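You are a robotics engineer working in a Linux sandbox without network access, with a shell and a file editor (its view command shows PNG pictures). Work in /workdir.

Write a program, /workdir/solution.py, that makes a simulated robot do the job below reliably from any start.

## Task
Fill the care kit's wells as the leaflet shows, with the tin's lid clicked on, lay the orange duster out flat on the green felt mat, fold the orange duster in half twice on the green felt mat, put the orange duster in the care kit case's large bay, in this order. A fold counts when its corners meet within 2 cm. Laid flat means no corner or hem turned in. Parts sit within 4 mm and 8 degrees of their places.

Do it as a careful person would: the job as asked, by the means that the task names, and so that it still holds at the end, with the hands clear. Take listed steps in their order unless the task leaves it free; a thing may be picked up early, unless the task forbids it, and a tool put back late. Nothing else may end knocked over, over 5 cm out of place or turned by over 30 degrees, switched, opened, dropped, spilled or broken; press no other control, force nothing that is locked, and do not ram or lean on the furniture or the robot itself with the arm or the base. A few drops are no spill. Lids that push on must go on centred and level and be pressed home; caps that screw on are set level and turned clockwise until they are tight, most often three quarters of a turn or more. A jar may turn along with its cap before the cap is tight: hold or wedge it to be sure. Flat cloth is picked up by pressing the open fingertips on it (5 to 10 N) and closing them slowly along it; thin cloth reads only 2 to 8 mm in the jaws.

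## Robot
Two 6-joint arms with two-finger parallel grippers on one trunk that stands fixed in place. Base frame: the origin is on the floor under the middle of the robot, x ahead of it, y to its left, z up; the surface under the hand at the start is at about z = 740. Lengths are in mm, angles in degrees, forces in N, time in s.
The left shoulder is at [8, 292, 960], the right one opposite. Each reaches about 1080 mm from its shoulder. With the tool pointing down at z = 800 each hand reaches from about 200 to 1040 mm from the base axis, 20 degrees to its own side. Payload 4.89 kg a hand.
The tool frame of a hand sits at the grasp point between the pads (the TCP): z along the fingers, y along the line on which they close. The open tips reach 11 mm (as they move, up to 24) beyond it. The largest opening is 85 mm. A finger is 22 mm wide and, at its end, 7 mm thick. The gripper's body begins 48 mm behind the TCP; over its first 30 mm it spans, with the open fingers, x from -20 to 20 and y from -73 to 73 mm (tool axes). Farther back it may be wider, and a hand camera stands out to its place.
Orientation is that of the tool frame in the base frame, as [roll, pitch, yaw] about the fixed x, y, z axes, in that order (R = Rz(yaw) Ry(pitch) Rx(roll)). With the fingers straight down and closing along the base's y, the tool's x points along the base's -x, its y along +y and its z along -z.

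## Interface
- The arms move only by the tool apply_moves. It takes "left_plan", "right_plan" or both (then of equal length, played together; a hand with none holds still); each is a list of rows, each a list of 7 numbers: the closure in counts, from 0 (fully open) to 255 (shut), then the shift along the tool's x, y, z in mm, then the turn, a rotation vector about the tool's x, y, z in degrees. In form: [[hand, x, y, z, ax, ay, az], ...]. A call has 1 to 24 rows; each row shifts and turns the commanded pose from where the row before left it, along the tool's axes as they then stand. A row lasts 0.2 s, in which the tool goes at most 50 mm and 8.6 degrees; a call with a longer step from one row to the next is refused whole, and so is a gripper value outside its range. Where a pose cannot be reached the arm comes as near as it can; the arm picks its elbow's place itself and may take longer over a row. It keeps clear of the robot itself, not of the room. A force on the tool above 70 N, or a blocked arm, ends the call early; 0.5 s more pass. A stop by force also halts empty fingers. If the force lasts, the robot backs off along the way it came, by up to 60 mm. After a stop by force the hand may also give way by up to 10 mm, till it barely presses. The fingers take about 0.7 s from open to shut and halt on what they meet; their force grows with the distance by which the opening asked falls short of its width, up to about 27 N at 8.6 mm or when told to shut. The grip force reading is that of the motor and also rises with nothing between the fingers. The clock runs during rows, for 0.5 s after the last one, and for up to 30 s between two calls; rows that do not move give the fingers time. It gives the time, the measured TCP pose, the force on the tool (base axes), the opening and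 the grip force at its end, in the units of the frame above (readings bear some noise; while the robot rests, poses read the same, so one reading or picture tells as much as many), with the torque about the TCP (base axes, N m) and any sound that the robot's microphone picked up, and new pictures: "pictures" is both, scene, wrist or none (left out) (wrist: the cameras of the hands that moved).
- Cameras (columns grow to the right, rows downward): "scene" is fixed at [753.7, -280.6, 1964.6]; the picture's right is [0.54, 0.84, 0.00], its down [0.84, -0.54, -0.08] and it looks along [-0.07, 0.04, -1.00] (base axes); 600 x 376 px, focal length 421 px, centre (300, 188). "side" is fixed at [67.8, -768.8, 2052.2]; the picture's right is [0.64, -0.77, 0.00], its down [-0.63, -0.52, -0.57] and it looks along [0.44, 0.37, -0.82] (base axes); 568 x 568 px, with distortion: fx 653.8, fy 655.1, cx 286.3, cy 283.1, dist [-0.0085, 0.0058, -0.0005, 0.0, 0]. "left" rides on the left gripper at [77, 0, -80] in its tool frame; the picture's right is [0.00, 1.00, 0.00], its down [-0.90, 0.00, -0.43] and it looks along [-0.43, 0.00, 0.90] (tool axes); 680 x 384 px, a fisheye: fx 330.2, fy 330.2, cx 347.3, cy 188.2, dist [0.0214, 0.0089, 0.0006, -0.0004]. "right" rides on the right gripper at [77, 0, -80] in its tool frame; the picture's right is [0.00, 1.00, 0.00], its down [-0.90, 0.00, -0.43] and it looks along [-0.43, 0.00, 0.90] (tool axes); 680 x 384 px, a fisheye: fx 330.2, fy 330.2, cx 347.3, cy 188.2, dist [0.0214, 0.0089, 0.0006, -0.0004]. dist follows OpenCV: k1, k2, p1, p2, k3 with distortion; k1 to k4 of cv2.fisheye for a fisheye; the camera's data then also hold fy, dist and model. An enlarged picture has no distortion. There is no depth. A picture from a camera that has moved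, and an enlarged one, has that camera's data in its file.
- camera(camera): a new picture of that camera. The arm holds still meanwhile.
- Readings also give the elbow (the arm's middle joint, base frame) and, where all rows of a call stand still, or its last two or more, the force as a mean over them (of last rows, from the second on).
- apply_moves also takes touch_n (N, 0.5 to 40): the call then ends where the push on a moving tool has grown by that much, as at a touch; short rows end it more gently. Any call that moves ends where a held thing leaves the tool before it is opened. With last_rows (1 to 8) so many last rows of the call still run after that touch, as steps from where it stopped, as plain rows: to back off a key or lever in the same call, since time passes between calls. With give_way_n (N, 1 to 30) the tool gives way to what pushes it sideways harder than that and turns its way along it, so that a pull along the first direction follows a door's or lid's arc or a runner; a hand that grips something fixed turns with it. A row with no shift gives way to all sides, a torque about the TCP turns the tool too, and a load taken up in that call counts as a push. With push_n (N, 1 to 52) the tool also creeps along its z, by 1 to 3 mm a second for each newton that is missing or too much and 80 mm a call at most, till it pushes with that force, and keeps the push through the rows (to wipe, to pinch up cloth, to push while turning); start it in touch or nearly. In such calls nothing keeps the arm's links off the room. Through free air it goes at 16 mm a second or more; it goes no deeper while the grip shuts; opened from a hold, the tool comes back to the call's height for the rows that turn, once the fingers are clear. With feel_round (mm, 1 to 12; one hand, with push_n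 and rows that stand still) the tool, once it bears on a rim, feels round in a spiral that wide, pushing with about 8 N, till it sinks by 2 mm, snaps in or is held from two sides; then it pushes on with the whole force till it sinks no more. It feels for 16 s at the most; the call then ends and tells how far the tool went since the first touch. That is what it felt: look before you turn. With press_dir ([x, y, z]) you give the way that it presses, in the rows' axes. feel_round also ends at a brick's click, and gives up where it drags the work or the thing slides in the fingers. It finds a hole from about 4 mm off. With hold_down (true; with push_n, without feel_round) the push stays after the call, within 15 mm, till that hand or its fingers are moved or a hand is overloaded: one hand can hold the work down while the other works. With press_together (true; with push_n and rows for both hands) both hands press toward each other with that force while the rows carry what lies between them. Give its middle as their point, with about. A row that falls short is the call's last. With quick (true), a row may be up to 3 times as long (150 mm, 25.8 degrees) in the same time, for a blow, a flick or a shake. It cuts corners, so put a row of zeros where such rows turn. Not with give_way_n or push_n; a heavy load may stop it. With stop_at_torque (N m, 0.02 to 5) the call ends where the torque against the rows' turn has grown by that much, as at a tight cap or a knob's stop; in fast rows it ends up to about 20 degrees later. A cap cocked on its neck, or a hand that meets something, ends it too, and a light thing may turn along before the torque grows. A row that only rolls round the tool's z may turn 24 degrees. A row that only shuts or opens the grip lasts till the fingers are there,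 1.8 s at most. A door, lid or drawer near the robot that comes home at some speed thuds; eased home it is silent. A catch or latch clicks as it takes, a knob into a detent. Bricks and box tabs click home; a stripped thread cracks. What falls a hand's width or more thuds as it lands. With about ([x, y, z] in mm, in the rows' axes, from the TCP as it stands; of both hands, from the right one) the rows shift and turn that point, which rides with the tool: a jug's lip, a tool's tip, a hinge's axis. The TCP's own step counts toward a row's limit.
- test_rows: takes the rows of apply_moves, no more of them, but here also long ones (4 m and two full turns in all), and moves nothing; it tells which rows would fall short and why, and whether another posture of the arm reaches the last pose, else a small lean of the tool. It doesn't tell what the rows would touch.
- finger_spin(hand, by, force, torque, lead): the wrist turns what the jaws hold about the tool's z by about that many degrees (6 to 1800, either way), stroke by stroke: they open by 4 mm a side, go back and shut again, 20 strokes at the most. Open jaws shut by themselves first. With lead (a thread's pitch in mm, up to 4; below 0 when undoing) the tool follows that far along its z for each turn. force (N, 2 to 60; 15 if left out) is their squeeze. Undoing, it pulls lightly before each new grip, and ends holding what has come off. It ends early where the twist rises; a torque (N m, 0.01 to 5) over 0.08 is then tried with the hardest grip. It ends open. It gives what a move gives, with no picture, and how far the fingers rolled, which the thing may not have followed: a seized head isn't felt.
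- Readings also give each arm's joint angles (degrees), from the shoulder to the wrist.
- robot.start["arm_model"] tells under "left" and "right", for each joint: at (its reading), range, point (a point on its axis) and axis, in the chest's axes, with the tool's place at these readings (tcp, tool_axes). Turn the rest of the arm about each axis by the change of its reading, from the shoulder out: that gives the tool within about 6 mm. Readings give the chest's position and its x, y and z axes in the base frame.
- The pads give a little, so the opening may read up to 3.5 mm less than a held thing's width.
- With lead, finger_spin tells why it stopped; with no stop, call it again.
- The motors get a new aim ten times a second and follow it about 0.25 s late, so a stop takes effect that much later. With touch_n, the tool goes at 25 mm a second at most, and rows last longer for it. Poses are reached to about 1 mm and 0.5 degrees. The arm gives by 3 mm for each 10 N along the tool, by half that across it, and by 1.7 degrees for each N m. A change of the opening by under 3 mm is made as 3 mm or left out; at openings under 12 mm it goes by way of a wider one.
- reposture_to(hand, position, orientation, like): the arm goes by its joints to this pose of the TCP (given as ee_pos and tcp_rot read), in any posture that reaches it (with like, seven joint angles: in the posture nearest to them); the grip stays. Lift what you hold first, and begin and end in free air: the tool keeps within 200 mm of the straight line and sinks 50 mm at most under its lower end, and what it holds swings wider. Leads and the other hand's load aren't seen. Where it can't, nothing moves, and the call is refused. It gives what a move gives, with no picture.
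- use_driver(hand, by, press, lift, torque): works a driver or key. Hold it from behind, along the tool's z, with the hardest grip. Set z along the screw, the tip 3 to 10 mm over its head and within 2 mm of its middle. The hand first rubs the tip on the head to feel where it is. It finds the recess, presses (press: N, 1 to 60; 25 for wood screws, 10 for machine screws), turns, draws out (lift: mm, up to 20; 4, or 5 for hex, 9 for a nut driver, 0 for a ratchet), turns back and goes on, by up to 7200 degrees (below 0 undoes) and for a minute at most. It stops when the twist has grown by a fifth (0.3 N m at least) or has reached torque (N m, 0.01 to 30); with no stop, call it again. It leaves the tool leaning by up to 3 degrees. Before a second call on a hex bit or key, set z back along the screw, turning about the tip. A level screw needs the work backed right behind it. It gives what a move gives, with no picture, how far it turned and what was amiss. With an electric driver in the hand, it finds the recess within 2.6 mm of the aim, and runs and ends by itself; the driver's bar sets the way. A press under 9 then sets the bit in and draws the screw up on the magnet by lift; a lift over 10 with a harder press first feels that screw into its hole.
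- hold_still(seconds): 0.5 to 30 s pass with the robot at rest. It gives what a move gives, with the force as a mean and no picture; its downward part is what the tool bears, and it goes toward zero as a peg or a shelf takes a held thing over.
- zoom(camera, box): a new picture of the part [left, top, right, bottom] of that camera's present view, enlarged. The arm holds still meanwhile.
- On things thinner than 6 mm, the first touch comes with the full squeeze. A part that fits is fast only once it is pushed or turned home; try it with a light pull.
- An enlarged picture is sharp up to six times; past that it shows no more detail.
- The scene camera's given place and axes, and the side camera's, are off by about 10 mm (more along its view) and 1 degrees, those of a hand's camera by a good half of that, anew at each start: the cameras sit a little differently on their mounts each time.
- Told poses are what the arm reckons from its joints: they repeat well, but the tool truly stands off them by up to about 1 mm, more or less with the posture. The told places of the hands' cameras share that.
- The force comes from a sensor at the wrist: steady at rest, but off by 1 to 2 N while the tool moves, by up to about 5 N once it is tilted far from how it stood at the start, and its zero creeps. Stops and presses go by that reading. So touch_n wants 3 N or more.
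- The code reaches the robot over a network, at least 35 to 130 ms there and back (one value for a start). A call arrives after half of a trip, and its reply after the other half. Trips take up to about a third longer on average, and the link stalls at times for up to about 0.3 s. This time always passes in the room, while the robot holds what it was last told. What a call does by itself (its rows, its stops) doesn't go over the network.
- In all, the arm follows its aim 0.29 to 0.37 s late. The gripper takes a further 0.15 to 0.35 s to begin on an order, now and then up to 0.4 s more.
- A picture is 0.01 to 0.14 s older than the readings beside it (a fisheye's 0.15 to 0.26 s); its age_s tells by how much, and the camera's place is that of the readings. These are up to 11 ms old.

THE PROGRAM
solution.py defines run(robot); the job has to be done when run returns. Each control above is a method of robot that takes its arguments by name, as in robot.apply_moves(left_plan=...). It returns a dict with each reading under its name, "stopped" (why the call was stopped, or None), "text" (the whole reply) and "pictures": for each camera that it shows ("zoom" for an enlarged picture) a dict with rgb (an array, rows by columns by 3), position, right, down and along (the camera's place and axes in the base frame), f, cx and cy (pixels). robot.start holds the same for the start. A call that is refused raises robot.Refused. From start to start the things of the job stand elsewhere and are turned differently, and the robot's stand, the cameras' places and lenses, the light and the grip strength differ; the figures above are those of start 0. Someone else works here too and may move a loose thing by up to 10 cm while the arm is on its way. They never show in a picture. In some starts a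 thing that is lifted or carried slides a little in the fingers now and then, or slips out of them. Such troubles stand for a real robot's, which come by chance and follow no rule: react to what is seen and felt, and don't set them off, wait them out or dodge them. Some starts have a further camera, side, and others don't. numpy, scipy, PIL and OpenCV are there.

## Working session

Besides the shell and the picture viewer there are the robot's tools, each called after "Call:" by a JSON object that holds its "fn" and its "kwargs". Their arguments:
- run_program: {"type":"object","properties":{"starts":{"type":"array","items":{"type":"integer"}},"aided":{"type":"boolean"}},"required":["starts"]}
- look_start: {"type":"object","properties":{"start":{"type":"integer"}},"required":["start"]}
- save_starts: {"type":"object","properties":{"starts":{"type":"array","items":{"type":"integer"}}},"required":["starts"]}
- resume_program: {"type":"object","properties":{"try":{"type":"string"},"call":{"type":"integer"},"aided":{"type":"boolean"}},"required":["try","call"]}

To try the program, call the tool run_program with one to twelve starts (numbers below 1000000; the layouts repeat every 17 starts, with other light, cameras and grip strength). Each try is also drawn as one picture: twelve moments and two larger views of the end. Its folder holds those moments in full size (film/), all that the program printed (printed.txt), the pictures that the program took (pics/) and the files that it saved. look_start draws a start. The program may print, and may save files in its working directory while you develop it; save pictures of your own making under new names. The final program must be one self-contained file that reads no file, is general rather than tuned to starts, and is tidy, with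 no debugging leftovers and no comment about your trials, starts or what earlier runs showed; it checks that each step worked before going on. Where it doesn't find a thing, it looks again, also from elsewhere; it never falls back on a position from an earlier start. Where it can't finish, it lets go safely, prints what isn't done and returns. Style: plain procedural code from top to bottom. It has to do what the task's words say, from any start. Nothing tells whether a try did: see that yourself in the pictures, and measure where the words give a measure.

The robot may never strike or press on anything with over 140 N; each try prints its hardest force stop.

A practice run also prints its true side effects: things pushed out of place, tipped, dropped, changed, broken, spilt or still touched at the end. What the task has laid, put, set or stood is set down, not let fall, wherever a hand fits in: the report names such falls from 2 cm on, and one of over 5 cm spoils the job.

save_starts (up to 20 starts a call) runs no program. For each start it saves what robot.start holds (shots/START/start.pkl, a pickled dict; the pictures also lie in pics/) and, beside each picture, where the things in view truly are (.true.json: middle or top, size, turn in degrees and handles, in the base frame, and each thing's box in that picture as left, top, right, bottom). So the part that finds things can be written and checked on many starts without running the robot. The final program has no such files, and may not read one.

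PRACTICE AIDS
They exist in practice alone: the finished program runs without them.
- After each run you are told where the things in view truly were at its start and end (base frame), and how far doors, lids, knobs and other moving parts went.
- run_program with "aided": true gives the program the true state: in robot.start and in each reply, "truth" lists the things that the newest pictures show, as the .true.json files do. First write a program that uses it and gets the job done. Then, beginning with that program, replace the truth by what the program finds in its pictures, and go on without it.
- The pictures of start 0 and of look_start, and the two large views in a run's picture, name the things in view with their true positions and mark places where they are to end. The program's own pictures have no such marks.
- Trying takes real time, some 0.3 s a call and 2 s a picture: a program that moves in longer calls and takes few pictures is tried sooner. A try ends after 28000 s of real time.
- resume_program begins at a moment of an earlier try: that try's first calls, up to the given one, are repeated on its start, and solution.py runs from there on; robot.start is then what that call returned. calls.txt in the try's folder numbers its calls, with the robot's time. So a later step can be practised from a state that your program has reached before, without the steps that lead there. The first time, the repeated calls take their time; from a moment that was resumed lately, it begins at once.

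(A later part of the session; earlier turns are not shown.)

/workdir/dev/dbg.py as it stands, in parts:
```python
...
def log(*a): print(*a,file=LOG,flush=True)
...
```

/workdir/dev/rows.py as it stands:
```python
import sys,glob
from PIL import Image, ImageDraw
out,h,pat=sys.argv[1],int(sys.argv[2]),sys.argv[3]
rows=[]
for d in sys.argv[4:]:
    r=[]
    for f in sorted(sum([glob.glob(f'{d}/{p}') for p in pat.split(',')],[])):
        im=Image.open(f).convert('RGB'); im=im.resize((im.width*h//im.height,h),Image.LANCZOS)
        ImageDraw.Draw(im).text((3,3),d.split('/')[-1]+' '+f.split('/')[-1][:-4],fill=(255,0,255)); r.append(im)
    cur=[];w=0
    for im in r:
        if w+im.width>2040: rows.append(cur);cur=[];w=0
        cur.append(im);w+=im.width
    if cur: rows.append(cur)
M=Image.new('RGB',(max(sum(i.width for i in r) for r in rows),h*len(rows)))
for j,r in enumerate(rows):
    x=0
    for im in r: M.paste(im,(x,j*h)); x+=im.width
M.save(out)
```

Call:
{"fn": "run_program", "kwargs": {"starts": [0,1,19,3,5,6,8,10,13,15,16,7], "aided": true}}

```text
start 0: the program ran to its end; ended at 324 s after 162 calls; force stops 0; side effects: none; picture: runs/056_start0/film.png
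truly, at the start (base frame, mm): care kit case middle [669.0, -566.0, 753.0], turned -158.0 degrees; beeswax tin middle [591.0, 77.0, 755.0], turned -142.0 degrees; buffing brush middle [717.0, 266.0, 755.0], turned 78.0 degrees; leather oil bottle middle [770.0, 163.0, 778.0], turned 174.0 degrees; leather dye bottle middle [726.0, 36.0, 774.0], turned 170.0 degrees; wool dauber middle [523.0, 41.0, 766.0], turned -99.0 degrees; edge slicker middle [587.0, 217.0, 754.0], turned 8.0 degrees; suede eraser middle [699.0, 134.0, 757.0], turned -40.0 degrees; beeswax tin lid middle [600.0, 359.0, 744.0], turned -20.0 degrees; orange duster middle [583.0, -67.0, 758.0], its own corners [[502.0, 25.0, 749.0], [565.0, -72.0, 744.0], [556.0, -124.0, 743.0], [638.0, 12.0, 742.0]], 27% lying open; green felt mat top [720.0, -180.0, 742.0], turned -90.0 degrees; care kit case's large bay top [698.0, -639.0, 746.0], turned -158.0 degrees; kit leaflet middle [909.0, 240.0, 873.0], turned -90.0 degrees
truly, at the end (base frame, mm): care kit case middle [669.0, -566.0, 753.0], turned -158.0 degrees; beeswax tin middle [591.0, 77.0, 755.0], turned -142.0 degrees; buffing brush middle [717.0, 266.0, 755.0], turned 78.0 degrees; leather oil bottle middle [770.0, 163.0, 778.0], turned 174.0 degrees; leather dye bottle middle [726.0, 36.0, 774.0], turned 170.0 degrees; wool dauber middle [523.0, 41.0, 766.0], turned -99.0 degrees; edge slicker middle [587.0, 217.0, 754.0], turned 8.0 degrees; suede eraser middle [699.0, 134.0, 757.0], turned -40.0 degrees; beeswax tin lid middle [600.0, 359.0, 744.0], turned -20.0 degrees; orange duster middle [707.0, -662.0, 755.0], its own corners [[772.0, -586.0, 759.0], [743.0, -583.0, 761.0], [795.0, -645.0, 747.0], [786.0, -628.0, 747.0]],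 27% lying open; green felt mat top [720.0, -180.0, 742.0], turned -90.0 degrees; care kit case's large bay top [698.0, -639.0, 746.0], turned -158.0 degrees; kit leaflet middle [909.0, 240.0, 873.0], turned -90.0 degrees

start 1: the program ran to its end; ended at 316 s after 164 calls; force stops 0; side effects: none; picture: runs/056_start1/film.png
truly, at the start (base frame, mm): care kit case middle [504.0, -375.0, 753.0], turned -80.0 degrees; beeswax tin middle [352.0, 307.0, 755.0], turned 73.0 degrees; buffing brush middle [552.0, 398.0, 755.0], turned 89.0 degrees; leather oil bottle middle [423.0, 470.0, 778.0], turned 130.0 degrees; leather dye bottle middle [456.0, 396.0, 774.0], turned 175.0 degrees; wool dauber middle [551.0, 510.0, 766.0], turned 27.0 degrees; edge slicker middle [428.0, 300.0, 754.0], turned -105.0 degrees; suede eraser middle [517.0, 286.0, 757.0], turned -114.0 degrees; beeswax tin lid middle [389.0, 397.0, 744.0], turned -103.0 degrees; orange duster middle [450.0, 80.0, 762.0], its own corners [[369.0, 92.0, 751.0], [445.0, 73.0, 742.0], [427.0, 10.0, 743.0], [480.0, 162.0, 743.0]], 22% lying open; green felt mat top [520.0, 20.0, 742.0], turned -90.0 degrees; care kit case's large bay top [581.0, -361.0, 746.0], turned -80.0 degrees; kit leaflet middle [709.0, 440.0, 873.0], turned -90.0 degrees
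truly, at the end (base frame, mm): care kit case middle [504.0, -375.0, 753.0], turned -80.0 degrees; beeswax tin middle [352.0, 307.0, 755.0], turned 73.0 degrees; buffing brush middle [552.0, 398.0, 755.0], turned 89.0 degrees; leather oil bottle middle [423.0, 470.0, 778.0], turned 130.0 degrees; leather dye bottle middle [456.0, 396.0, 774.0], turned 175.0 degrees; wool dauber middle [551.0, 510.0, 766.0], turned 27.0 degrees; edge slicker middle [428.0, 300.0, 754.0], turned -105.0 degrees; suede eraser middle [517.0, 286.0, 757.0], turned -114.0 degrees; beeswax tin lid middle [389.0, 397.0, 744.0], turned -103.0 degrees; orange duster middle [572.0, -402.0, 762.0], its own corners [[642.0, -421.0, 759.0], [558.0, -437.0, 746.0], [550.0, -518.0, 742.0], [630.0, -438.0, 756.0]], 28% lying open; green felt mat top [520.0, 20.0, 742.0], turned -90.0 degrees; care kit case's large bay top [581.0, -361.0, 746.0], turned -80.0 degrees; kit leaflet middle [709.0, 440.0, 873.0], turned -90.0 degrees

start 19: the program ran to its end; ended at 368 s after 183 calls; force stops 0; side effects: none; picture: runs/056_start19/film.png
truly, at the start (base frame, mm): care kit case middle [733.0, -458.0, 753.0], turned 100.0 degrees; beeswax tin middle [724.0, 96.0, 755.0], turned -99.0 degrees; buffing brush middle [666.0, 419.0, 755.0], turned -101.0 degrees; leather oil bottle middle [575.0, 79.0, 778.0], turned 21.0 degrees; leather dye bottle middle [731.0, 216.0, 774.0], turned 112.0 degrees; wool dauber middle [668.0, 167.0, 766.0], turned -107.0 degrees; edge slicker middle [546.0, 371.0, 754.0], turned 119.0 degrees; suede eraser middle [636.0, 263.0, 757.0], turned 163.0 degrees; beeswax tin lid middle [580.0, 184.0, 744.0], turned -143.0 degrees; orange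 duster middle [633.0, 24.0, 759.0], its own corners [[569.0, 42.0, 743.0], [619.0, 11.0, 744.0], [628.0, -45.0, 748.0], [617.0, 138.0, 741.0]], 27% lying open; green felt mat top [720.0, -130.0, 742.0], turned -90.0 degrees; care kit case's large bay top [656.0, -471.0, 746.0], turned 100.0 degrees; kit leaflet middle [907.0, 290.0, 873.0], turned -92.0 degrees
truly, at the end (base frame, mm): care kit case middle [733.0, -458.0, 753.0], turned 100.0 degrees; beeswax tin middle [724.0, 96.0, 755.0], turned -99.0 degrees; buffing brush middle [666.0, 419.0, 755.0], turned -101.0 degrees; leather oil bottle middle [564.0, 140.0, 756.0], turned -9.0 degrees; leather dye bottle middle [731.0, 216.0, 774.0], turned 112.0 degrees; wool dauber middle [668.0, 167.0, 766.0], turned -107.0 degrees; edge slicker middle [546.0, 371.0, 754.0], turned 119.0 degrees; suede eraser middle [636.0, 263.0, 757.0], turned 163.0 degrees; beeswax tin lid middle [580.0, 220.0, 744.0], turned -130.0 degrees; orange duster middle [651.0, -476.0, 752.0], its own corners [[730.0, -528.0, 759.0], [714.0, -526.0, 747.0], [723.0, -523.0, 747.0], [736.0, -521.0, 747.0]], 26% lying open; green felt mat top [720.0, -130.0, 742.0], turned -90.0 degrees; care kit case's large bay top [656.0, -471.0, 746.0], turned 100.0 degrees; kit leaflet middle [907.0, 290.0, 873.0], turned -92.0 degrees

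start 3: the program ran to its end; ended at 444 s after 209 calls; force stops 0; side effects: none; picture: runs/056_start3/film.png
truly, at the start (base frame, mm): care kit case middle [646.0, -544.0, 754.0], turned 16.0 degrees; beeswax tin middle [658.0, 13.0, 755.0], turned -8.0 degrees; buffing brush middle [577.0, 24.0, 755.0], turned 91.0 degrees; leather oil bottle middle [771.0, -34.0, 779.0], turned -157.0 degrees; leather dye bottle middle [634.0, 81.0, 774.0], turned -137.0 degrees; wool dauber middle [722.0, 191.0, 766.0], turned -114.0 degrees; edge slicker middle [613.0, 166.0, 754.0], turned -76.0 degrees; suede eraser middle [765.0, 95.0, 757.0], turned 144.0 degrees; beeswax tin lid middle [546.0, 164.0, 744.0], turned 87.0 degrees; orange duster middle [558.0, -110.0, 758.0], its own corners [[488.0, -125.0, 733.0], [541.0, -124.0, 745.0], [661.0, -198.0, 743.0], [548.0, -18.0, 741.0]], 33% lying open; green felt mat top [720.0, -230.0, 742.0], turned -90.0 degrees; care kit case's large bay top [625.0, -469.0, 748.0], turned 16.0 degrees; kit leaflet middle [909.0, 190.0, 873.0], turned -90.0 degrees
truly, at the end (base frame, mm): care kit case middle [646.0, -544.0, 754.0], turned 16.0 degrees; beeswax tin middle [658.0, 13.0, 755.0], turned -8.0 degrees; buffing brush middle [576.0, 24.0, 755.0], turned 91.0 degrees; leather oil bottle middle [771.0, -34.0, 779.0], turned -157.0 degrees; leather dye bottle middle [634.0, 81.0, 774.0], turned -137.0 degrees; wool dauber middle [722.0, 191.0, 766.0], turned -114.0 degrees; edge slicker middle [613.0, 166.0, 754.0], turned -76.0 degrees; suede eraser middle [765.0, 95.0, 757.0], turned 144.0 degrees; beeswax tin lid middle [546.0, 164.0, 744.0], turned 87.0 degrees; orange duster middle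 [677.0, -242.0, 748.0], its own corners [[755.0, -251.0, 761.0], [615.0, -257.0, 743.0], [533.0, -135.0, 752.0], [598.0, -278.0, 744.0]], 36% lying open; green felt mat top [720.0, -230.0, 742.0], turned -90.0 degrees; care kit case's large bay top [625.0, -469.0, 748.0], turned 16.0 degrees

start 5: the program ran to its end; ended at 396 s after 189 calls; force stops 0; side effects: none; picture: runs/056_start5/film.png
truly, at the start (base frame, mm): care kit case middle [744.0, -432.0, 754.0], turned 19.0 degrees; beeswax tin middle [772.0, 137.0, 755.0], turned 94.0 degrees; buffing brush middle [687.0, 210.0, 755.0], turned 113.0 degrees; leather oil bottle middle [591.0, 199.0, 778.0], turned -74.0 degrees; leather dye bottle middle [591.0, 264.0, 774.0], turned 108.0 degrees; wool dauber middle [571.0, 109.0, 766.0], turned -55.0 degrees; edge slicker middle [732.0, 395.0, 754.0], turned -39.0 degrees; suede eraser middle [651.0, 390.0, 757.0], turned -154.0 degrees; beeswax tin lid middle [675.0, 305.0, 744.0], turned 31.0 degrees; orange duster middle [658.0, 90.0, 761.0], its own corners [[591.0, 152.0, 751.0], [649.0, 93.0, 743.0], [612.0, 53.0, 764.0], [707.0, 175.0, 741.0]], 25% lying open; green felt mat top [770.0, -80.0, 742.0], turned -90.0 degrees; care kit case's large bay top [718.0, -359.0, 748.0], turned 19.0 degrees; kit leaflet middle [949.0, 342.0, 873.0], turned -89.0 degrees
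truly, at the end (base frame, mm): care kit case middle [744.0, -432.0, 754.0], turned 19.0 degrees; beeswax tin middle [772.0, 137.0, 755.0], turned 94.0 degrees; buffing brush middle [687.0, 210.0, 755.0], turned 113.0 degrees; leather oil bottle middle [591.0, 199.0, 778.0], turned -74.0 degrees; leather dye bottle middle [591.0, 264.0, 774.0], turned 108.0 degrees; wool dauber middle [571.0, 109.0, 766.0], turned -56.0 degrees; edge slicker middle [732.0, 395.0, 754.0], turned -39.0 degrees; suede eraser middle [651.0, 390.0, 757.0], turned -154.0 degrees; beeswax tin lid middle [675.0, 305.0, 744.0], turned 31.0 degrees; orange duster middle [702.0, -63.0, 747.0], its own corners [[680.0, 31.0, 761.0], [822.0, -98.0, 781.0], [646.0, -14.0, 743.0], [525.0, -61.0, 724.0]], 50% lying open; green felt mat top [770.0, -80.0, 742.0], turned -90.0 degrees; care kit case's large bay top [718.0, -359.0, 748.0], turned 19.0 degrees

start 6: the program ran to its end; ended at 465 s after 232 calls; force stops 0; side effects: none; picture: runs/056_start6/film.png
truly, at the start (base frame, mm): care kit case middle [666.0, -409.0, 753.0], turned 151.0 degrees; beeswax tin middle [493.0, 214.0, 755.0], turned -152.0 degrees; buffing brush middle [574.0, 486.0, 755.0], turned -136.0 degrees; leather oil bottle middle [526.0, 390.0, 778.0], turned 140.0 degrees; leather dye bottle middle [719.0, 200.0, 774.0], turned -83.0 degrees; wool dauber middle [680.0, 492.0, 766.0], turned 30.0 degrees; edge slicker middle [624.0, 395.0, 754.0], turned 4.0 degrees; suede eraser middle [689.0, 282.0, 757.0], turned 60.0 degrees; beeswax tin lid middle [616.0, 201.0, 744.0], turned 155.0 degrees; orange duster middle [554.0, 57.0, 760.0], its own corners [[465.0, 90.0, 750.0], [535.0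, 50.0, 743.0], [570.0, -26.0, 755.0], [595.0, 135.0, 743.0]], 28% lying open; green felt mat top [670.0, -30.0, 742.0], turned -90.0 degrees; care kit case's large bay top [629.0, -478.0, 746.0], turned 151.0 degrees; kit leaflet middle [857.0, 382.0, 873.0], turned -90.0 degrees
truly, at the end (base frame, mm): care kit case middle [666.0, -409.0, 753.0], turned 151.0 degrees; beeswax tin middle [493.0, 214.0, 755.0], turned -152.0 degrees; buffing brush middle [574.0, 486.0, 755.0], turned -136.0 degrees; leather oil bottle middle [526.0, 390.0, 778.0], turned 140.0 degrees; leather dye bottle middle [719.0, 200.0, 774.0], turned -83.0 degrees; wool dauber middle [680.0, 492.0, 766.0], turned 30.0 degrees; edge slicker middle [624.0, 395.0, 754.0], turned 4.0 degrees; suede eraser middle [689.0, 282.0, 757.0], turned 60.0 degrees; beeswax tin lid middle [616.0, 201.0, 744.0], turned 155.0 degrees; orange duster middle [635.0, -481.0, 751.0], its own corners [[737.0, -463.0, 757.0], [710.0, -458.0, 746.0], [689.0, -422.0, 747.0], [735.0, -467.0, 759.0]], 29% lying open; green felt mat top [670.0, -30.0, 742.0], turned -90.0 degrees; care kit case's large bay top [629.0, -478.0, 746.0], turned 151.0 degrees; kit leaflet middle [857.0, 382.0, 873.0], turned -90.0 degrees

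start 8: the program ran to its end; ended at 396 s after 209 calls; force stops 0; side effects: none; picture: runs/056_start8/film.png
truly, at the start (base frame, mm): care kit case middle [728.0, -357.0, 754.0], turned -17.0 degrees; beeswax tin middle [785.0, 203.0, 755.0], turned 88.0 degrees; buffing brush middle [728.0, 379.0, 755.0], turned 113.0 degrees; leather oil bottle middle [776.0, 292.0, 778.0], turned -177.0 degrees; leather dye bottle middle [577.0, 213.0, 774.0], turned 108.0 degrees; wool dauber middle [576.0, 67.0, 767.0], turned 29.0 degrees; edge slicker middle [793.0, 446.0, 754.0], turned -98.0 degrees; suede eraser middle [645.0, 209.0, 757.0], turned 97.0 degrees; beeswax tin lid middle [647.0, 281.0, 744.0], turned 161.0 degrees; orange duster middle [645.0, 103.0, 759.0], its own corners [[546.0, 132.0, 745.0], [624.0, 95.0, 742.0], [653.0, 38.0, 753.0], [689.0, 216.0, 741.0]], 33% lying open; green felt mat top [770.0, -30.0, 742.0], turned -90.0 degrees; care kit case's large bay top [751.0, -282.0, 748.0], turned -17.0 degrees
truly, at the end (base frame, mm): care kit case middle [728.0, -357.0, 754.0], turned -17.0 degrees; beeswax tin middle [785.0, 203.0, 755.0], turned 88.0 degrees; buffing brush middle [728.0, 379.0, 755.0], turned 113.0 degrees; leather oil bottle middle [776.0, 292.0, 778.0], turned -177.0 degrees; leather dye bottle middle [577.0, 213.0, 774.0], turned 108.0 degrees; wool dauber middle [871.0, -101.0, 755.0], turned -156.0 degrees; edge slicker middle [793.0, 446.0, 754.0], turned -98.0 degrees; suede eraser middle [645.0, 209.0, 757.0], turned 97.0 degrees; beeswax tin lid middle [647.0, 281.0, 744.0], turned 161.0 degrees; orange duster middle [737.0, 4.0, 743.0], its own corners [[620.0, 161.0, 745.0],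 [890.0, 117.0, 743.0], [853.0, -151.0, 743.0], [584.0, -110.0, 742.0]], 100% lying open; green felt mat top [770.0, -30.0, 742.0], turned -90.0 degrees; care kit case's large bay top [751.0, -282.0, 748.0], turned -17.0 degrees

start 10: the program ran to its end; ended at 351 s after 172 calls; force stops 0; side effects: none; picture: runs/056_start10/film.png
truly, at the start (base frame, mm): care kit case middle [774.0, -441.0, 754.0], turned -133.0 degrees; beeswax tin middle [638.0, 117.0, 755.0], turned -140.0 degrees; buffing brush middle [638.0, 256.0, 755.0], turned -159.0 degrees; leather oil bottle middle [751.0, 167.0, 778.0], turned -119.0 degrees; leather dye bottle middle [588.0, 321.0, 774.0], turned 49.0 degrees; wool dauber middle [782.0, 95.0, 766.0], turned 107.0 degrees; edge slicker middle [774.0, 376.0, 754.0], turned 168.0 degrees; suede eraser middle [781.0, 250.0, 757.0], turned -100.0 degrees; beeswax tin lid middle [663.0, 368.0, 744.0], turned 63.0 degrees; orange duster middle [706.0, -17.0, 761.0], its own corners [[618.0, 4.0, 760.0], [690.0, -18.0, 743.0], [696.0, -79.0, 743.0], [722.0, 78.0, 741.0]], 25% lying open; green felt mat top [770.0, -130.0, 742.0], turned -90.0 degrees; care kit case's large bay top [831.0, -494.0, 747.0], turned -133.0 degrees
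truly, at the end (base frame, mm): care kit case middle [774.0, -441.0, 754.0], turned -133.0 degrees; beeswax tin middle [638.0, 117.0, 755.0], turned -140.0 degrees; buffing brush middle [638.0, 256.0, 755.0], turned -159.0 degrees; leather oil bottle middle [751.0, 167.0, 778.0], turned -119.0 degrees; leather dye bottle middle [588.0, 321.0, 774.0], turned 49.0 degrees; wool dauber middle [782.0, 95.0, 766.0], turned 107.0 degrees; edge slicker middle [774.0, 376.0, 754.0], turned 168.0 degrees; suede eraser middle [781.0, 250.0, 757.0], turned -100.0 degrees; beeswax tin lid middle [663.0, 368.0, 744.0], turned 63.0 degrees; orange duster middle [825.0, -484.0, 753.0], its own corners [[802.0, -402.0, 763.0], [798.0, -406.0, 766.0], [797.0, -405.0, 770.0], [808.0, -408.0, 765.0]], 25% lying open; green felt mat top [770.0, -130.0, 742.0], turned -90.0 degrees; care kit case's large bay top [831.0, -494.0, 747.0], turned -133.0 degrees; kit leaflet middle [956.0, 290.0, 873.0], turned -90.0 degrees

start 13: the program ran to its end; ended at 412 s after 176 calls; force stops 0; side effects: none; picture: runs/056_start13/film.png
truly, at the start (base frame, mm): care kit case middle [843.0, -383.0, 754.0], turned 20.0 degrees; beeswax tin middle [727.0, 279.0, 755.0], turned 151.0 degrees; buffing brush middle [857.0, 396.0, 755.0], turned 149.0 degrees; leather oil bottle middle [690.0, 203.0, 778.0], turned -13.0 degrees; leather dye bottle middle [815.0, 241.0, 774.0], turned 90.0 degrees; wool dauber middle [790.0, 185.0, 766.0], turned -78.0 degrees; edge slicker middle [906.0, 493.0, 754.0], turned -60.0 degrees; suede eraser middle [814.0, 291.0, 757.0], turned 92.0 degrees; beeswax tin lid middle [898.0, 227.0, 744.0], turned 34.0 degrees; orange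 duster middle [783.0, 46.0, 762.0], its own corners [[700.0, 33.0, 757.0], [771.0, 43.0, 743.0], [772.0, -19.0, 752.0], [765.0, 151.0, 743.0]], 27% lying open; green felt mat top [870.0, -30.0, 742.0], turned -90.0 degrees; care kit case's large bay top [815.0, -309.0, 748.0], turned 20.0 degrees
truly, at the end (base frame, mm): care kit case middle [843.0, -383.0, 754.0], turned 20.0 degrees; beeswax tin middle [727.0, 279.0, 755.0], turned 151.0 degrees; buffing brush middle [857.0, 396.0, 755.0], turned 149.0 degrees; leather oil bottle middle [690.0, 203.0, 778.0], turned -13.0 degrees; leather dye bottle middle [815.0, 241.0, 774.0], turned 90.0 degrees; wool dauber middle [790.0, 185.0, 766.0], turned -78.0 degrees; edge slicker middle [906.0, 493.0, 754.0], turned -60.0 degrees; suede eraser middle [814.0, 291.0, 757.0], turned 92.0 degrees; beeswax tin lid middle [898.0, 227.0, 744.0], turned 34.0 degrees; orange duster middle [829.0, -27.0, 748.0], its own corners [[748.0, 1.0, 744.0], [956.0, -60.0, 744.0], [915.0, 71.0, 746.0], [656.0, 7.0, 741.0]], 49% lying open; green felt mat top [870.0, -30.0, 742.0], turned -90.0 degrees; care kit case's large bay top [815.0, -309.0, 748.0], turned 20.0 degrees

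start 15: the program ran to its end; ended at 383 s after 198 calls; force stops 0; side effects: none; picture: runs/056_start15/film.png
truly, at the start (base frame, mm): care kit case middle [698.0, -498.0, 753.0], turned 117.0 degrees; beeswax tin middle [508.0, 172.0, 755.0], turned -174.0 degrees; buffing brush middle [660.0, 405.0, 755.0], turned 83.0 degrees; leather oil bottle middle [520.0, 404.0, 778.0], turned -174.0 degrees; leather dye bottle middle [614.0, 195.0, 774.0], turned 48.0 degrees; wool dauber middle [530.0, 262.0, 766.0], turned 85.0 degrees; edge slicker middle [603.0, 313.0, 754.0], turned 149.0 degrees; suede eraser middle [699.0, 251.0, 757.0], turned -108.0 degrees; beeswax tin lid middle [516.0, 339.0, 744.0], turned 100.0 degrees; orange duster middle [606.0, 31.0, 761.0], its own corners [[530.0, 92.0, 761.0], [591.0, 42.0, 745.0], [572.0, -38.0, 747.0], [675.0, 114.0, 745.0]], 29% lying open; green felt mat top [670.0, -80.0, 742.0], turned -90.0 degrees; care kit case's large bay top [628.0, -534.0, 746.0], turned 117.0 degrees; kit leaflet middle [859.0, 340.0, 873.0], turned -90.0 degrees
truly, at the end (base frame, mm): care kit case middle [698.0, -498.0, 753.0], turned 117.0 degrees; beeswax tin middle [508.0, 172.0, 755.0], turned -174.0 degrees; buffing brush middle [660.0, 405.0, 755.0], turned 83.0 degrees; leather oil bottle middle [520.0, 404.0, 778.0], turned -174.0 degrees; leather dye bottle middle [614.0, 195.0, 774.0], turned 48.0 degrees; wool dauber middle [530.0, 262.0, 766.0], turned 85.0 degrees; edge slicker middle [603.0, 313.0, 754.0], turned 149.0 degrees; suede eraser middle [699.0, 251.0, 757.0], turned -108.0 degrees; beeswax tin lid middle [516.0, 339.0, 744.0], turned 100.0 degrees; orange duster middle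 [628.0, -540.0, 751.0], its own corners [[718.0, -558.0, 747.0], [705.0, -593.0, 759.0], [707.0, -568.0, 762.0], [713.0, -563.0, 761.0]], 27% lying open; green felt mat top [670.0, -80.0, 742.0], turned -90.0 degrees; care kit case's large bay top [628.0, -534.0, 746.0], turned 117.0 degrees; kit leaflet middle [859.0, 340.0, 873.0], turned -90.0 degrees

start 16: the program ran to its end; ended at 390 s after 192 calls; force stops 0; side effects: none; picture: runs/056_start16/film.png
truly, at the start (base frame, mm): care kit case middle [715.0, -436.0, 754.0], turned -79.0 degrees; beeswax tin middle [549.0, 55.0, 755.0], turned 4.0 degrees; buffing brush middle [745.0, 121.0, 755.0], turned 77.0 degrees; leather oil bottle middle [682.0, 360.0, 778.0], turned 82.0 degrees; leather dye bottle middle [552.0, 231.0, 774.0], turned 37.0 degrees; wool dauber middle [649.0, 291.0, 766.0], turned -104.0 degrees; edge slicker middle [679.0, 217.0, 754.0], turned -165.0 degrees; suede eraser middle [580.0, 288.0, 757.0], turned 73.0 degrees; beeswax tin lid middle [675.0, 134.0, 744.0], turned -95.0 degrees; orange duster middle [620.0, -73.0, 761.0], its own corners [[534.0, -46.0, 756.0], [600.0, -82.0, 743.0], [592.0, -131.0, 743.0], [677.0, 17.0, 741.0]], 25% lying open; green felt mat top [720.0, -180.0, 742.0], turned -90.0 degrees; care kit case's large bay top [791.0, -421.0, 747.0], turned -79.0 degrees; kit leaflet middle [909.0, 240.0, 873.0], turned -90.0 degrees
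truly, at the end (base frame, mm): care kit case middle [715.0, -436.0, 754.0], turned -79.0 degrees; beeswax tin middle [549.0, 55.0, 755.0], turned 4.0 degrees; buffing brush middle [745.0, 121.0, 755.0], turned 77.0 degrees; leather oil bottle middle [682.0, 360.0, 778.0], turned 82.0 degrees; leather dye bottle middle [552.0, 231.0, 774.0], turned 37.0 degrees; wool dauber middle [649.0, 291.0, 766.0], turned -104.0 degrees; edge slicker middle [679.0, 217.0, 754.0], turned -165.0 degrees; suede eraser middle [580.0, 288.0, 757.0], turned 73.0 degrees; beeswax tin lid middle [675.0, 134.0, 744.0], turned -95.0 degrees; orange duster middle [791.0, -412.0, 752.0], its own corners [[863.0, -459.0, 755.0], [857.0, -465.0, 756.0], [873.0, -454.0, 749.0], [864.0, -470.0, 755.0]], 26% lying open; green felt mat top [720.0, -180.0, 742.0], turned -90.0 degrees; care kit case's large bay top [791.0, -421.0, 747.0], turned -79.0 degrees; kit leaflet middle [909.0, 240.0, 873.0], turned -90.0 degrees

start 7: the program ran to its end; ended at 365 s after 182 calls; force stops 0; side effects: none; picture: runs/056_start7/film.png
truly, at the start (base frame, mm): care kit case middle [873.0, -459.0, 753.0], turned -56.0 degrees; beeswax tin middle [855.0, 333.0, 755.0], turned -39.0 degrees; buffing brush middle [642.0, 441.0, 755.0], turned 74.0 degrees; leather oil bottle middle [829.0, 223.0, 778.0], turned 40.0 degrees; leather dye bottle middle [736.0, 230.0, 774.0], turned 35.0 degrees; wool dauber middle [752.0, 136.0, 766.0], turned 29.0 degrees; edge slicker middle [736.0, 422.0, 754.0], turned -33.0 degrees; suede eraser middle [686.0, 307.0, 757.0], turned -82.0 degrees; beeswax tin lid middle [842.0, 144.0, 744.0], turned 59.0 degrees; orange duster middle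 [746.0, 65.0, 762.0], its own corners [[712.0, 165.0, 746.0], [741.0, 62.0, 742.0], [703.0, -4.0, 743.0], [739.0, 162.0, 789.0]], 25% lying open; green felt mat top [820.0, -80.0, 742.0], turned -90.0 degrees; care kit case's large bay top [938.0, -415.0, 746.0], turned -56.0 degrees; kit leaflet middle [1009.0, 340.0, 873.0], turned -90.0 degrees
truly, at the end (base frame, mm): care kit case middle [873.0, -459.0, 753.0], turned -56.0 degrees; beeswax tin middle [855.0, 333.0, 755.0], turned -39.0 degrees; buffing brush middle [642.0, 441.0, 755.0], turned 74.0 degrees; leather oil bottle middle [829.0, 223.0, 778.0], turned 40.0 degrees; leather dye bottle middle [736.0, 230.0, 774.0], turned 35.0 degrees; wool dauber middle [752.0, 136.0, 766.0], turned 29.0 degrees; edge slicker middle [736.0, 422.0, 754.0], turned -33.0 degrees; suede eraser middle [686.0, 307.0, 757.0], turned -82.0 degrees; beeswax tin lid middle [842.0, 144.0, 744.0], turned 59.0 degrees; orange duster middle [941.0, -415.0, 751.0], its own corners [[941.0, -506.0, 753.0], [938.0, -488.0, 753.0], [914.0, -508.0, 747.0], [935.0, -510.0, 748.0]], 27% lying open; green felt mat top [820.0, -80.0, 742.0], turned -90.0 degrees; care kit case's large bay top [938.0, -415.0, 746.0], turned -56.0 degrees; kit leaflet middle [1009.0, 340.0, 873.0], turned -90.0 degrees
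```

```bash
cd /workdir; cat > dev/fl.py <<'EOF'
import sys,re,ast,numpy as np,itertools
for d in sys.argv[1:]:
    L=open(d+'/log.txt').read().splitlines()
    n=sum('flat?' in l for l in L)
    print('==',d.split('/')[-1],'rounds',n,'|',L[-2][:60])
    idx=[i for i,l in enumerate(L) if 'measured' in l]
    if not idx: continue
    last=None
    for l in L[idx[0]-1:]:
        if l.startswith('   cloth'):
            c=np.array(ast.literal_eval(re.search(r'\[\[.*\]\]',l).group(0)),float)
            sp=max(np.linalg.norm((a-b)[:2]) for a,b in itertools.combinations(c,2))
            if sp<150: print('      ',(c-c.mean(0)*(1,1,0)).round().astype(int).tolist(),'spread',round(sp))
            else: print('      ',c.astype(int).tolist())
        elif any(k in l for k in('measured','caught','STROKES','EDGE','laid','stroked','in bay','SHORT','BRING','opened','over bay','stopped"')):
            l=re.sub(r'^\[\d+/\d+ ','[',l); print('  ',l[:150])
EOF
python3 dev/fl.py runs/056_start{0,1,19,6}
```

```text
== 056_start0 rounds 4 | UNFINISHED the duster doesn't get folded and put away
       [[-17, -96, 1], [-30, -101, 1], [-17, 172, 1], [-14, 179, 1]]
   [#116] measured [132.8 138.3 275.6 279.8] 10.95 |  | gap 85.2 85.2
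   STROKES [('left', 'right')]
   [#122] SHORT left [-135.2  -80.6   29.3] [ 0.2  1.  -8.1] 0.47 [] |  | gap 1.6 3.6
   [#123] caught |  | gap 1.6 3.6
       [[-18, -56, 14], [-34, -54, 11], [-19, 171, 1], [-12, 174, 1]]
   [#126] laid |  | gap 1.6 3.6
       [[3, -22, 23], [-13, -22, 17], [3, 21, 1], [8, 23, 1]] spread 50
   [#129] opened |  | gap 50.1 50.1
       [[4, -2, 17], [-12, -4, 16], [2, 2, 1], [7, 4, 2]] spread 21
   [#134] stroked |  | gap 85.2 85.2
       [[6, 16, 8], [-11, 9, 13], [1, -14, 1], [5, -12, 2]] spread 30
       [[6, 16, 7], [-11, 10, 13], [1, -14, 1], [5, -12, 2]] spread 30
   [#143] measured [136.2 140.4 141.  147.8] 6.07 |  | gap 85.2 85.2
   EDGE 180
   [#148] SHORT right [-120.7  137.2   30. ] [ 1.  -1.4 -5.8] 0.14 [] |  | gap 85.2 2.3
   [#149] edge caught inner finger leads -1.0 |  | gap 85.2 2.3
       [[6, 17, 8], [-6, 9, 13], [-2, -13, 1], [2, -12, 2]] spread 31
   [#153] over bay |  | gap 85.2 2.3
       [[3, 23, -1], [-4, 40, 18], [2, -39, -1], [-1, -25, 0]] spread 79
   [#155] in bay |  | gap 85.2 2.3
       [[-2, 25, 17], [-31, 29, 19], [21, -35, 5], [11, -18, 5]] spread 82
       [[-2, 24, 17], [-31, 28, 19], [21, -34, 5], [12, -18, 5]] spread 81
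   [#162] in bay? [-0.5 16.7] [  7.3 -21.8] 1.03 |  | gap 85.2 85.2
== 056_start1 rounds 4 | UNFINISHED the duster doesn't get folded and put away
       [[65, -99, 1], [67, -91, 14], [69, 180, 1], [70, 172, 1]]
   [#116] measured [135.1 139.  273.  280.1] 7.87 |  | gap 85.1 85.1
   STROKES [('right',), ('left',)]
   [#122] SHORT left [-44.2 -77.7  31.5] [ 0.3  2.2 -6.1] 0.6 [] |  | gap 1.6 2.9
   [#123] caught |  | gap 1.6 2.9
       [[60, -52, 13], [46, -51, 28], [72, 175, 2], [69, 171, 1]]
   [#126] laid |  | gap 1.6 2.9
       [[-2, -23, 20], [-17, -21, 35], [10, 25, 4], [8, 20, 1]] spread 53
   [#129] opened |  | gap 1.6 50.4
       [[-2, -27, 18], [-15, -6, 31], [10, 19, 2], [8, 14, 1]] spread 48
   [#133] stroked |  | gap 1.6 85.1
       [[-10, 4, 3], [-7, 7, 0], [9, -3, 1], [7, -8, 0]] spread 21
   [#136] opened |  | gap 49.7 85.7
       [[-9, 4, 2], [-6, 7, 0], [9, -3, 1], [7, -8, 0]] spread 20
       [[-6, 4, 8], [-6, 6, 0], [7, -3, 1], [4, -8, 0]] spread 17
   [#145] measured [132.6 135.2 135.3 143.5] 10.25 |  | gap 85.1 85.1
   EDGE -90
   [#150] SHORT right [ 6.9 89.1 29.6] [-0.9  1.2 -6. ] 0.2 [] |  | gap 85.1 8.5
   [#151] edge caught inner finger leads 1.0 |  | gap 85.1 8.5
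       [[-5, 7, 5], [-5, 8, -1], [6, -2, 0], [5, -14, 1]] spread 24
   [#155] over bay |  | gap 85.1 8.5
       [[40, -5, 11], [-42, 49, 5], [-23, -30, 0], [26, -13, 0]] spread 98
   [#157] in bay |  | gap 85.1 8.5
       [[47, 32, 18], [-38, 18, 4], [-44, -64, 1], [34, 14, 15]] spread 132
       [[47, 32, 17], [-37, 16, 4], [-45, -64, 0], [35, 16, 14]] spread 134
   [#164] in bay? [ 35.5 -10.6] [-50.9  26.9] 0.86 |  | gap 85.1 85.1
== 056_start19 rounds 5 | ALL DONE
       [[-15, -99, 1], [-15, 173, 1], [-15, 178, 4], [-23, -92, 18]]
   [#137] measured [136.5 137.6 276.  278.9] 3.89 |  | gap 85.1 85.1
   STROKES [('left', 'right')]
   [#143] SHORT left [-132.8  -79.4   29.7] [ 0.2  2.9 -7.5] 0.66 [] |  | gap 1.6 2.3
   [#144] caught |  | gap 1.6 2.3
       [[-22, -60, 0], [-25, 167, 1], [-24, 168, 4], [-33, -53, 30]]
   [#147] laid |  | gap 1.6 2.3
       [[4, -26, 4], [1, 21, 1], [1, 22, 5], [-7, -18, 37]] spread 48
   [#150] opened |  | gap 49.7 50.0
       [[0, -36, 12], [0, 8, 1], [0, 11, 2], [0, 18, 1]] spread 54
   [#155] stroked |  | gap 85.1 85.7
       [[7, 1, 5], [-4, -7, 0], [-4, -4, 1], [1, 9, 1]] spread 17
       [[7, 1, 10], [-3, -7, 1], [-3, -4, 2], [0, 9, 1]] spread 16
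   [#164] measured [140.  143.4 143.5 146.5] 16.11 |  | gap 85.1 85.1
   EDGE 180
   [#170] edge caught inner finger leads -1.0 |  | gap 85.1 4.3
       [[7, 1, 12], [-4, -7, 1], [-4, -4, 2], [0, 9, 0]] spread 16
   [#174] over bay |  | gap 85.1 4.3
       [[14, -17, 15], [-23, 8, 12], [2, 2, 20], [7, 7, 18]] spread 45
   [#176] in bay |  | gap 85.1 4.3
       [[4, -3, 16], [-11, -2, 5], [-3, 1, 5], [10, 3, 5]] spread 22
       [[4, -4, 17], [-11, -2, 5], [-3, 2, 5], [10, 4, 5]] spread 22
   [#183] in bay? [16.8 15.6] [17.7  8.9] 0.97 |  | gap 85.1 85.1
== 056_start6 rounds 8 | UNFINISHED the duster doesn't get folded and put away
       [[-15, 182, 4], [-21, -88, 12], [-15, -95, 3], [-15, 180, 3]]
   [#183] measured [137.6 138.2 272.8 279.5] 5.74 |  | gap 85.1 85.1
   STROKES [('right',), ('left',)]
   [#189] SHORT left [-133.   -75.9   31. ] [ 1.   2.5 -6.4] 0.6 [] |  | gap 1.6 2.3
   [#190] caught |  | gap 1.6 2.3
       [[-14, 178, 1], [-29, -51, 42], [-19, -50, 7], [-15, 179, 1]]
   [#193] laid |  | gap 1.6 2.3
       [[4, 26, 1], [-8, -26, 43], [2, -26, 9], [3, 26, 1]] spread 52
   [#196] opened |  | gap 1.6 50.4
       [[1, 16, 1], [-8, 4, 18], [5, -36, 20], [3, 14, 1]] spread 52
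   [#200] stroked |  | gap 1.6 85.7
       [[0, 12, 1], [-8, 1, 18], [6, -22, 21], [2, 9, 1]] spread 34
   [#203] opened |  | gap 49.7 85.7
       [[1, 12, 1], [-8, 1, 19], [5, -21, 22], [3, 9, 1]] spread 33
       [[1, 12, 1], [-8, 1, 19], [5, -21, 23], [3, 9, 1]] spread 33
   [#213] measured [135.  137.5 142.3 142.8] 4.78 |  | gap 85.1 85.1
   EDGE -90
   [#219] edge caught inner finger leads 1.0 |  | gap 85.1 2.9
       [[-1, 14, 1], [-9, 3, 18], [9, -26, 19], [0, 9, 1]] spread 41
   [#223] over bay |  | gap 85.1 2.9
       [[16, -20, 2], [-14, 7, 27], [-20, 30, 60], [18, -18, -1]] spread 61
   [#225] in bay |  | gap 85.1 2.9
       [[19, -11, 15], [-8, -6, 4], [-29, 31, 5], [17, -15, 18]] spread 65
       [[19, -10, 15], [-8, -6, 4], [-29, 30, 5], [17, -14, 17]] spread 64
   [#232] in bay? [-7.2 10. ] [20.5 11.1] 1.08 |  | gap 85.1 85.1
```

```bash
cd /workdir; python3 dev/fl.py runs/056_start{10,15,16,7} | grep -v "SHORT\|opened"; for s in 3 5 8 13; do echo == $s; grep "flat?\|measured\|UNFIN\|BRING\|Trace\|Error" runs/056_start$s/log.txt | sed 's/|.*//' | cut -d' ' -f3- | tr '\n' ';'; echo; done
```

```text
== 056_start10 rounds 5 | ALL DONE
       [[-13, 182, 1], [-13, 175, 2], [-15, -97, 5], [-15, -92, 1]]
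   [#125] measured [137.3 138.7 274.7 278.7] 4.81 |  | gap 85.2 85.2
   STROKES [('left', 'right')]
   [#132] caught |  | gap 1.9 2.5
       [[-17, 176, 1], [-16, 167, 1], [-18, -52, 16], [-17, -52, 6]]
   [#135] laid |  | gap 1.9 2.5
       [[-1, 26, 1], [0, 18, 1], [0, -22, 18], [1, -22, 8]] spread 48
       [[0, 11, 1], [2, 4, 1], [0, 2, 17], [-2, -18, 17]] spread 29
   [#143] stroked |  | gap 85.2 85.6
       [[-1, 7, 1], [0, 1, 1], [1, 5, 2], [1, -13, 16]] spread 20
       [[-1, 8, 1], [0, 2, 1], [1, 2, 12], [0, -12, 16]] spread 19
   [#153] measured [132.7 133.1 138.9 140.2] 7.73 |  | gap 85.2 85.2
   EDGE 180
   [#159] edge caught inner finger leads -1.0 |  | gap 85.2 2.8
       [[-2, 6, 1], [-2, 1, 2], [1, 3, 12], [3, -9, 15]] spread 16
   [#162] over bay |  | gap 85.2 2.5
       [[-8, 0, 52], [-8, 0, 58], [8, 6, 59], [10, -6, 54]] spread 19
   [#164] in bay |  | gap 85.2 2.5
       [[0, 4, 20], [-4, 0, 24], [-2, 1, 28], [6, -5, 22]] spread 11
       [[1, 3, 21], [-3, -1, 24], [-4, 0, 28], [7, -3, 23]] spread 11
   [#172] in bay? [ 7.2 11.9] [ 5.8 16.6] 0.85 |  | gap 85.2 85.2
== 056_start15 rounds 6 | ALL DONE
       [[-15, 180, 1], [-15, 178, 1], [-15, -96, 3], [-14, -94, 4]]
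   [#152] measured [134.6 137.7 275.4 277.5] 5.23 |  | gap 85.2 85.2
   STROKES [('left', 'right')]
   [#159] caught |  | gap 1.2 2.9
       [[-16, 170, 1], [-19, 174, 1], [-16, -52, 9], [-19, -52, 19]]
   [#162] laid |  | gap 1.2 3.1
       [[-1, 22, 1], [-3, 23, 1], [3, -22, 11], [1, -22, 22]] spread 45
       [[-2, 14, 1], [-2, 13, 1], [2, -20, 17], [2, -6, 17]] spread 34
   [#170] stroked |  | gap 85.2 85.6
       [[-2, 5, 1], [-3, 4, 1], [6, -15, 15], [0, 6, 3]] spread 22
       [[-2, 8, 1], [-3, 6, 1], [5, -14, 15], [1, 0, 16]] spread 22
   [#179] measured [137.1 139.1 139.2 143.2] 5.3 |  | gap 84.8 85.2
   EDGE 180
   [#185] edge caught inner finger leads -1.0 |  | gap 84.8 2.9
       [[-3, 6, 2], [-4, 4, 1], [5, -11, 14], [1, 0, 15]] spread 19
   [#189] over bay |  | gap 84.8 2.9
       [[-3, 18, 15], [-20, 4, -2], [9, -12, 17], [13, -10, 18]] spread 35
   [#191] in bay |  | gap 84.8 2.9
       [[7, 12, 5], [-6, -23, 17], [-3, 3, 19], [2, 8, 19]] spread 37
       [[7, 12, 5], [-6, -22, 17], [-4, 2, 20], [2, 8, 19]] spread 37
   [#198] in bay? [-5.  18.2] [18.8  5.3] 1.05 |  | gap 84.8 85.2
== 056_start16 rounds 6 | ALL DONE
       [[-14, 180, 7], [-16, 180, 1], [-15, -94, 1], [-14, -94, 7]]
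   [#144] measured [136.3 139.5 274.3 274.9] 4.29 |  | gap 85.1 85.1
   STROKES [('right',), ('left',)]
   [#151] caught |  | gap 1.1 2.3
       [[-14, 173, 6], [-18, 176, 1], [-25, -52, 7], [-23, -52, 27]]
   [#154] laid |  | gap 1.1 2.3
       [[4, 24, 6], [2, 26, 1], [-4, -26, 10], [-2, -24, 30]] spread 51
       [[6, 19, 4], [3, 20, 1], [-3, -21, 32], [-5, -17, 34]] spread 41
   [#161] stroked |  | gap 1.1 85.1
       [[4, -8, 1], [2, -7, 0], [2, 8, 0], [-8, 8, -1]] spread 19
       [[3, -8, 1], [1, -7, 0], [3, 7, 1], [-7, 9, -1]] spread 20
       [[3, -6, 1], [1, -6, 1], [2, 4, 0], [-6, 8, -1]] spread 17
   [#173] measured [122.  140.3 142.  145.1] 14.28 |  | gap 85.1 85.1
   EDGE -90
   [#179] edge caught inner finger leads 1.0 |  | gap 85.1 9.9
       [[2, -6, 2], [1, -9, 0], [3, 5, 0], [-7, 11, -1]] spread 22
   [#183] over bay |  | gap 85.1 9.9
       [[1, -1, 28], [-5, -8, 26], [6, 12, 30], [-1, -4, 19]] spread 23
   [#185] in bay |  | gap 85.1 9.9
       [[-1, 3, 13], [-7, -3, 14], [9, 8, 7], [0, -8, 13]] spread 19
       [[-1, 3, 13], [-7, -3, 14], [9, 8, 7], [0, -8, 13]] spread 19
   [#192] in bay? [12.4 11.8] [27.2 10.8] 0.96 |  | gap 85.1 85.1
== 056_start7 rounds 7 | ALL DONE
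       [[-14, -94, 14], [-26, -90, 12], [-13, 178, 1], [-14, 178, 3]]
   [#133] measured [135.2 137.6 271.9 277.9] 5.79 |  | gap 85.1 85.1
   STROKES [('right',), ('left',)]
   [#140] caught |  | gap 1.5 9.2
       [[-15, -55, 24], [-27, -55, 18], [-14, 175, 1], [-14, 173, 4]]
   [#143] laid |  | gap 1.5 9.2
       [[3, -25, 26], [-8, -26, 19], [2, 26, 1], [2, 24, 3]] spread 53
       [[5, -17, 27], [-11, -23, 22], [3, 21, 1], [3, 18, 3]] spread 46
   [#150] stroked |  | gap 1.5 85.1
       [[1, 5, 2], [-8, 0, 3], [3, -1, 1], [3, -3, 1]] spread 11
       [[2, 4, 2], [-8, 0, 3], [3, -1, 1], [3, -3, 1]] spread 11
       [[2, 4, 3], [-8, 0, 5], [2, -1, 1], [3, -3, 1]] spread 11
   [#163] measured [133.  135.3 137.7 141. ] 11.25 |  | gap 85.1 84.7
   EDGE -90
   [#169] edge caught inner finger leads -1.0 |  | gap 85.1 2.4
       [[3, 5, 3], [-8, 2, 5], [2, -4, 1], [2, -3, 1]] spread 12
   [#173] over bay |  | gap 85.1 2.4
       [[11, -6, 2], [16, -2, 22], [-21, 14, 8], [-5, -6, 1]] spread 40
   [#175] in bay |  | gap 85.1 2.4
       [[9, -3, 11], [6, 16, 11], [-19, -5, 5], [3, -7, 6]] spread 33
       [[9, -3, 11], [6, 15, 11], [-18, -5, 5], [3, -7, 6]] spread 31
   [#182] in bay? [18.3 11.8] [9.3 3.5] 1.03 |  | gap 85.1 85.1
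== 3
flat? 0.35 [212.3  17.9 274.5 200.2] 38.57 ;flat? 0.38 [ 86.9 173.7 349.8 181.3] 99.0 ;flat? 0.39 [673.3 254.  123.2 378.9] 200.92 ;flat? 0.32 [244.1 225.5 139.4 295.9] 86.75 ;flat? 0.35 [ 94.1 295.2 165.2 161.3] 38.2 ;flat? 0.37 [198.8 224.4 341.6  96.4] 67.5 ;flat? 0.34 [404.7 197.7 413.1 128.9] 192.58 ;flat? 0.41 [ 200.6 1419.3 1061.3  497. ] 1092.6 ;flat? 0.43 [191.5 363.6 207.2  78.3] 28.26 ;flat? 0.34 [ 97.9 209.4 300.3 114. ] 27.03 ;duster doesn't come to lie flat;
== 5
flat? 0.29 [172.2  85.1 148.5 170.2] 46.32 ;flat? 0.26 [143.8  98.4 171.2 166.9] 17.83 ;flat? 0.45 [166.2 237.1 269.7 118.5] 27.7 ;flat? 0.38 [213.6  30.1 238.3 393. ] 78.5 ;flat? 0.37 [298.2 244.2 216.3 120.8] 39.5 ;flat? 0.35 [236.6 228.2 570.8 255. ] 269.02 ;flat? 0.32 [295.6 216.7 169.9 130.2] 31.58 ;flat? 0.24 [ 35.  396.2 199.7 216.7] 104.89 ;flat? 0.33 [431.  191.2 107.6 198.5] 71.92 ;flat? 0.26 [ 83.1 217.7 158.9 291.7] 48.71 ;duster doesn't come to lie flat;
== 8
flat? 0.32 [281.6 120.9  51.4 301.8] 107.49 ;flat? 0.37 [424.2 282.7  57.8 168.1] 71.08 ;flat? 0.53 [175.7 180.8 221.1 220.7] 11.21 ;flat? 0.65 [187.9 230.2 183.6 289.1] 21.75 ;flat? 0.75 [275.9 211.4 273.6 188.5] 8.26 ;flat? 1.04 [275.3 280.4 271.4 272.5] 14.58 ;flat? 1.03 [277.5 276.7 270.3 271.7] 17.01 ;flat? 1.04 [276.5 277.5 270.4 273.3] 17.74 ;flat? 1.04 [278.5 272.9 272.1 276.2] 24.97 ;flat? 1.04 [274.6 272.4 273.6 278.6] 25.68 ;duster doesn't come to lie flat;
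== 13
flat? 0.27 [159.3 166.6 100.2 144.8] 39.95 ;flat? 0.43 [256.1 124.  198.3 215.2] 45.39 ;flat? 0.85 [235.7 273.3 221.6 272.2] 7.14 ;BRING BACK ;flat? 0.34 [163.   77.6 196.3 353. ] 49.26 ;flat? 0.43 [184.2 186.2 265.8 199.2] 31.79 ;flat? 0.38 [ 87.  320.9 224.9 148.9] 28.31 ;flat? 0.38 [ 83.6 315.7 224.2 155.3] 24.85 ;flat? 0.27 [157.3 144.5 178.9 106.4] 25.56 ;flat? 0.27 [202.5 123.8 140.5 117.5] 15.24 ;flat? 0.53 [107.3 280.6 196.8 276.7] 22.96 ;duster doesn't come to lie flat;
```

```bash
cd /workdir; python3 dev/rows.py pics/a.png 230 'd*caught.png,d*laid.png,d*opened.png,d*stroked.png,d*bay*.png' runs/056_start{0,19,6}; ls runs/056_start19/d*.png | xargs -n1 basename | tr '\n' ' '
```

```text
d01_top.png d02_top.png d03_top.png d04_top.png d05_top.png d06_top.png d07_top.png d08_top.png d09_caught.png d10_laid.png d11_opened.png d12_stroked.png d13_end.png d14_top.png d15_edgecaught.png d16_overbay.png d17_inbay.png d18_bay.png d19_bay.png 
```

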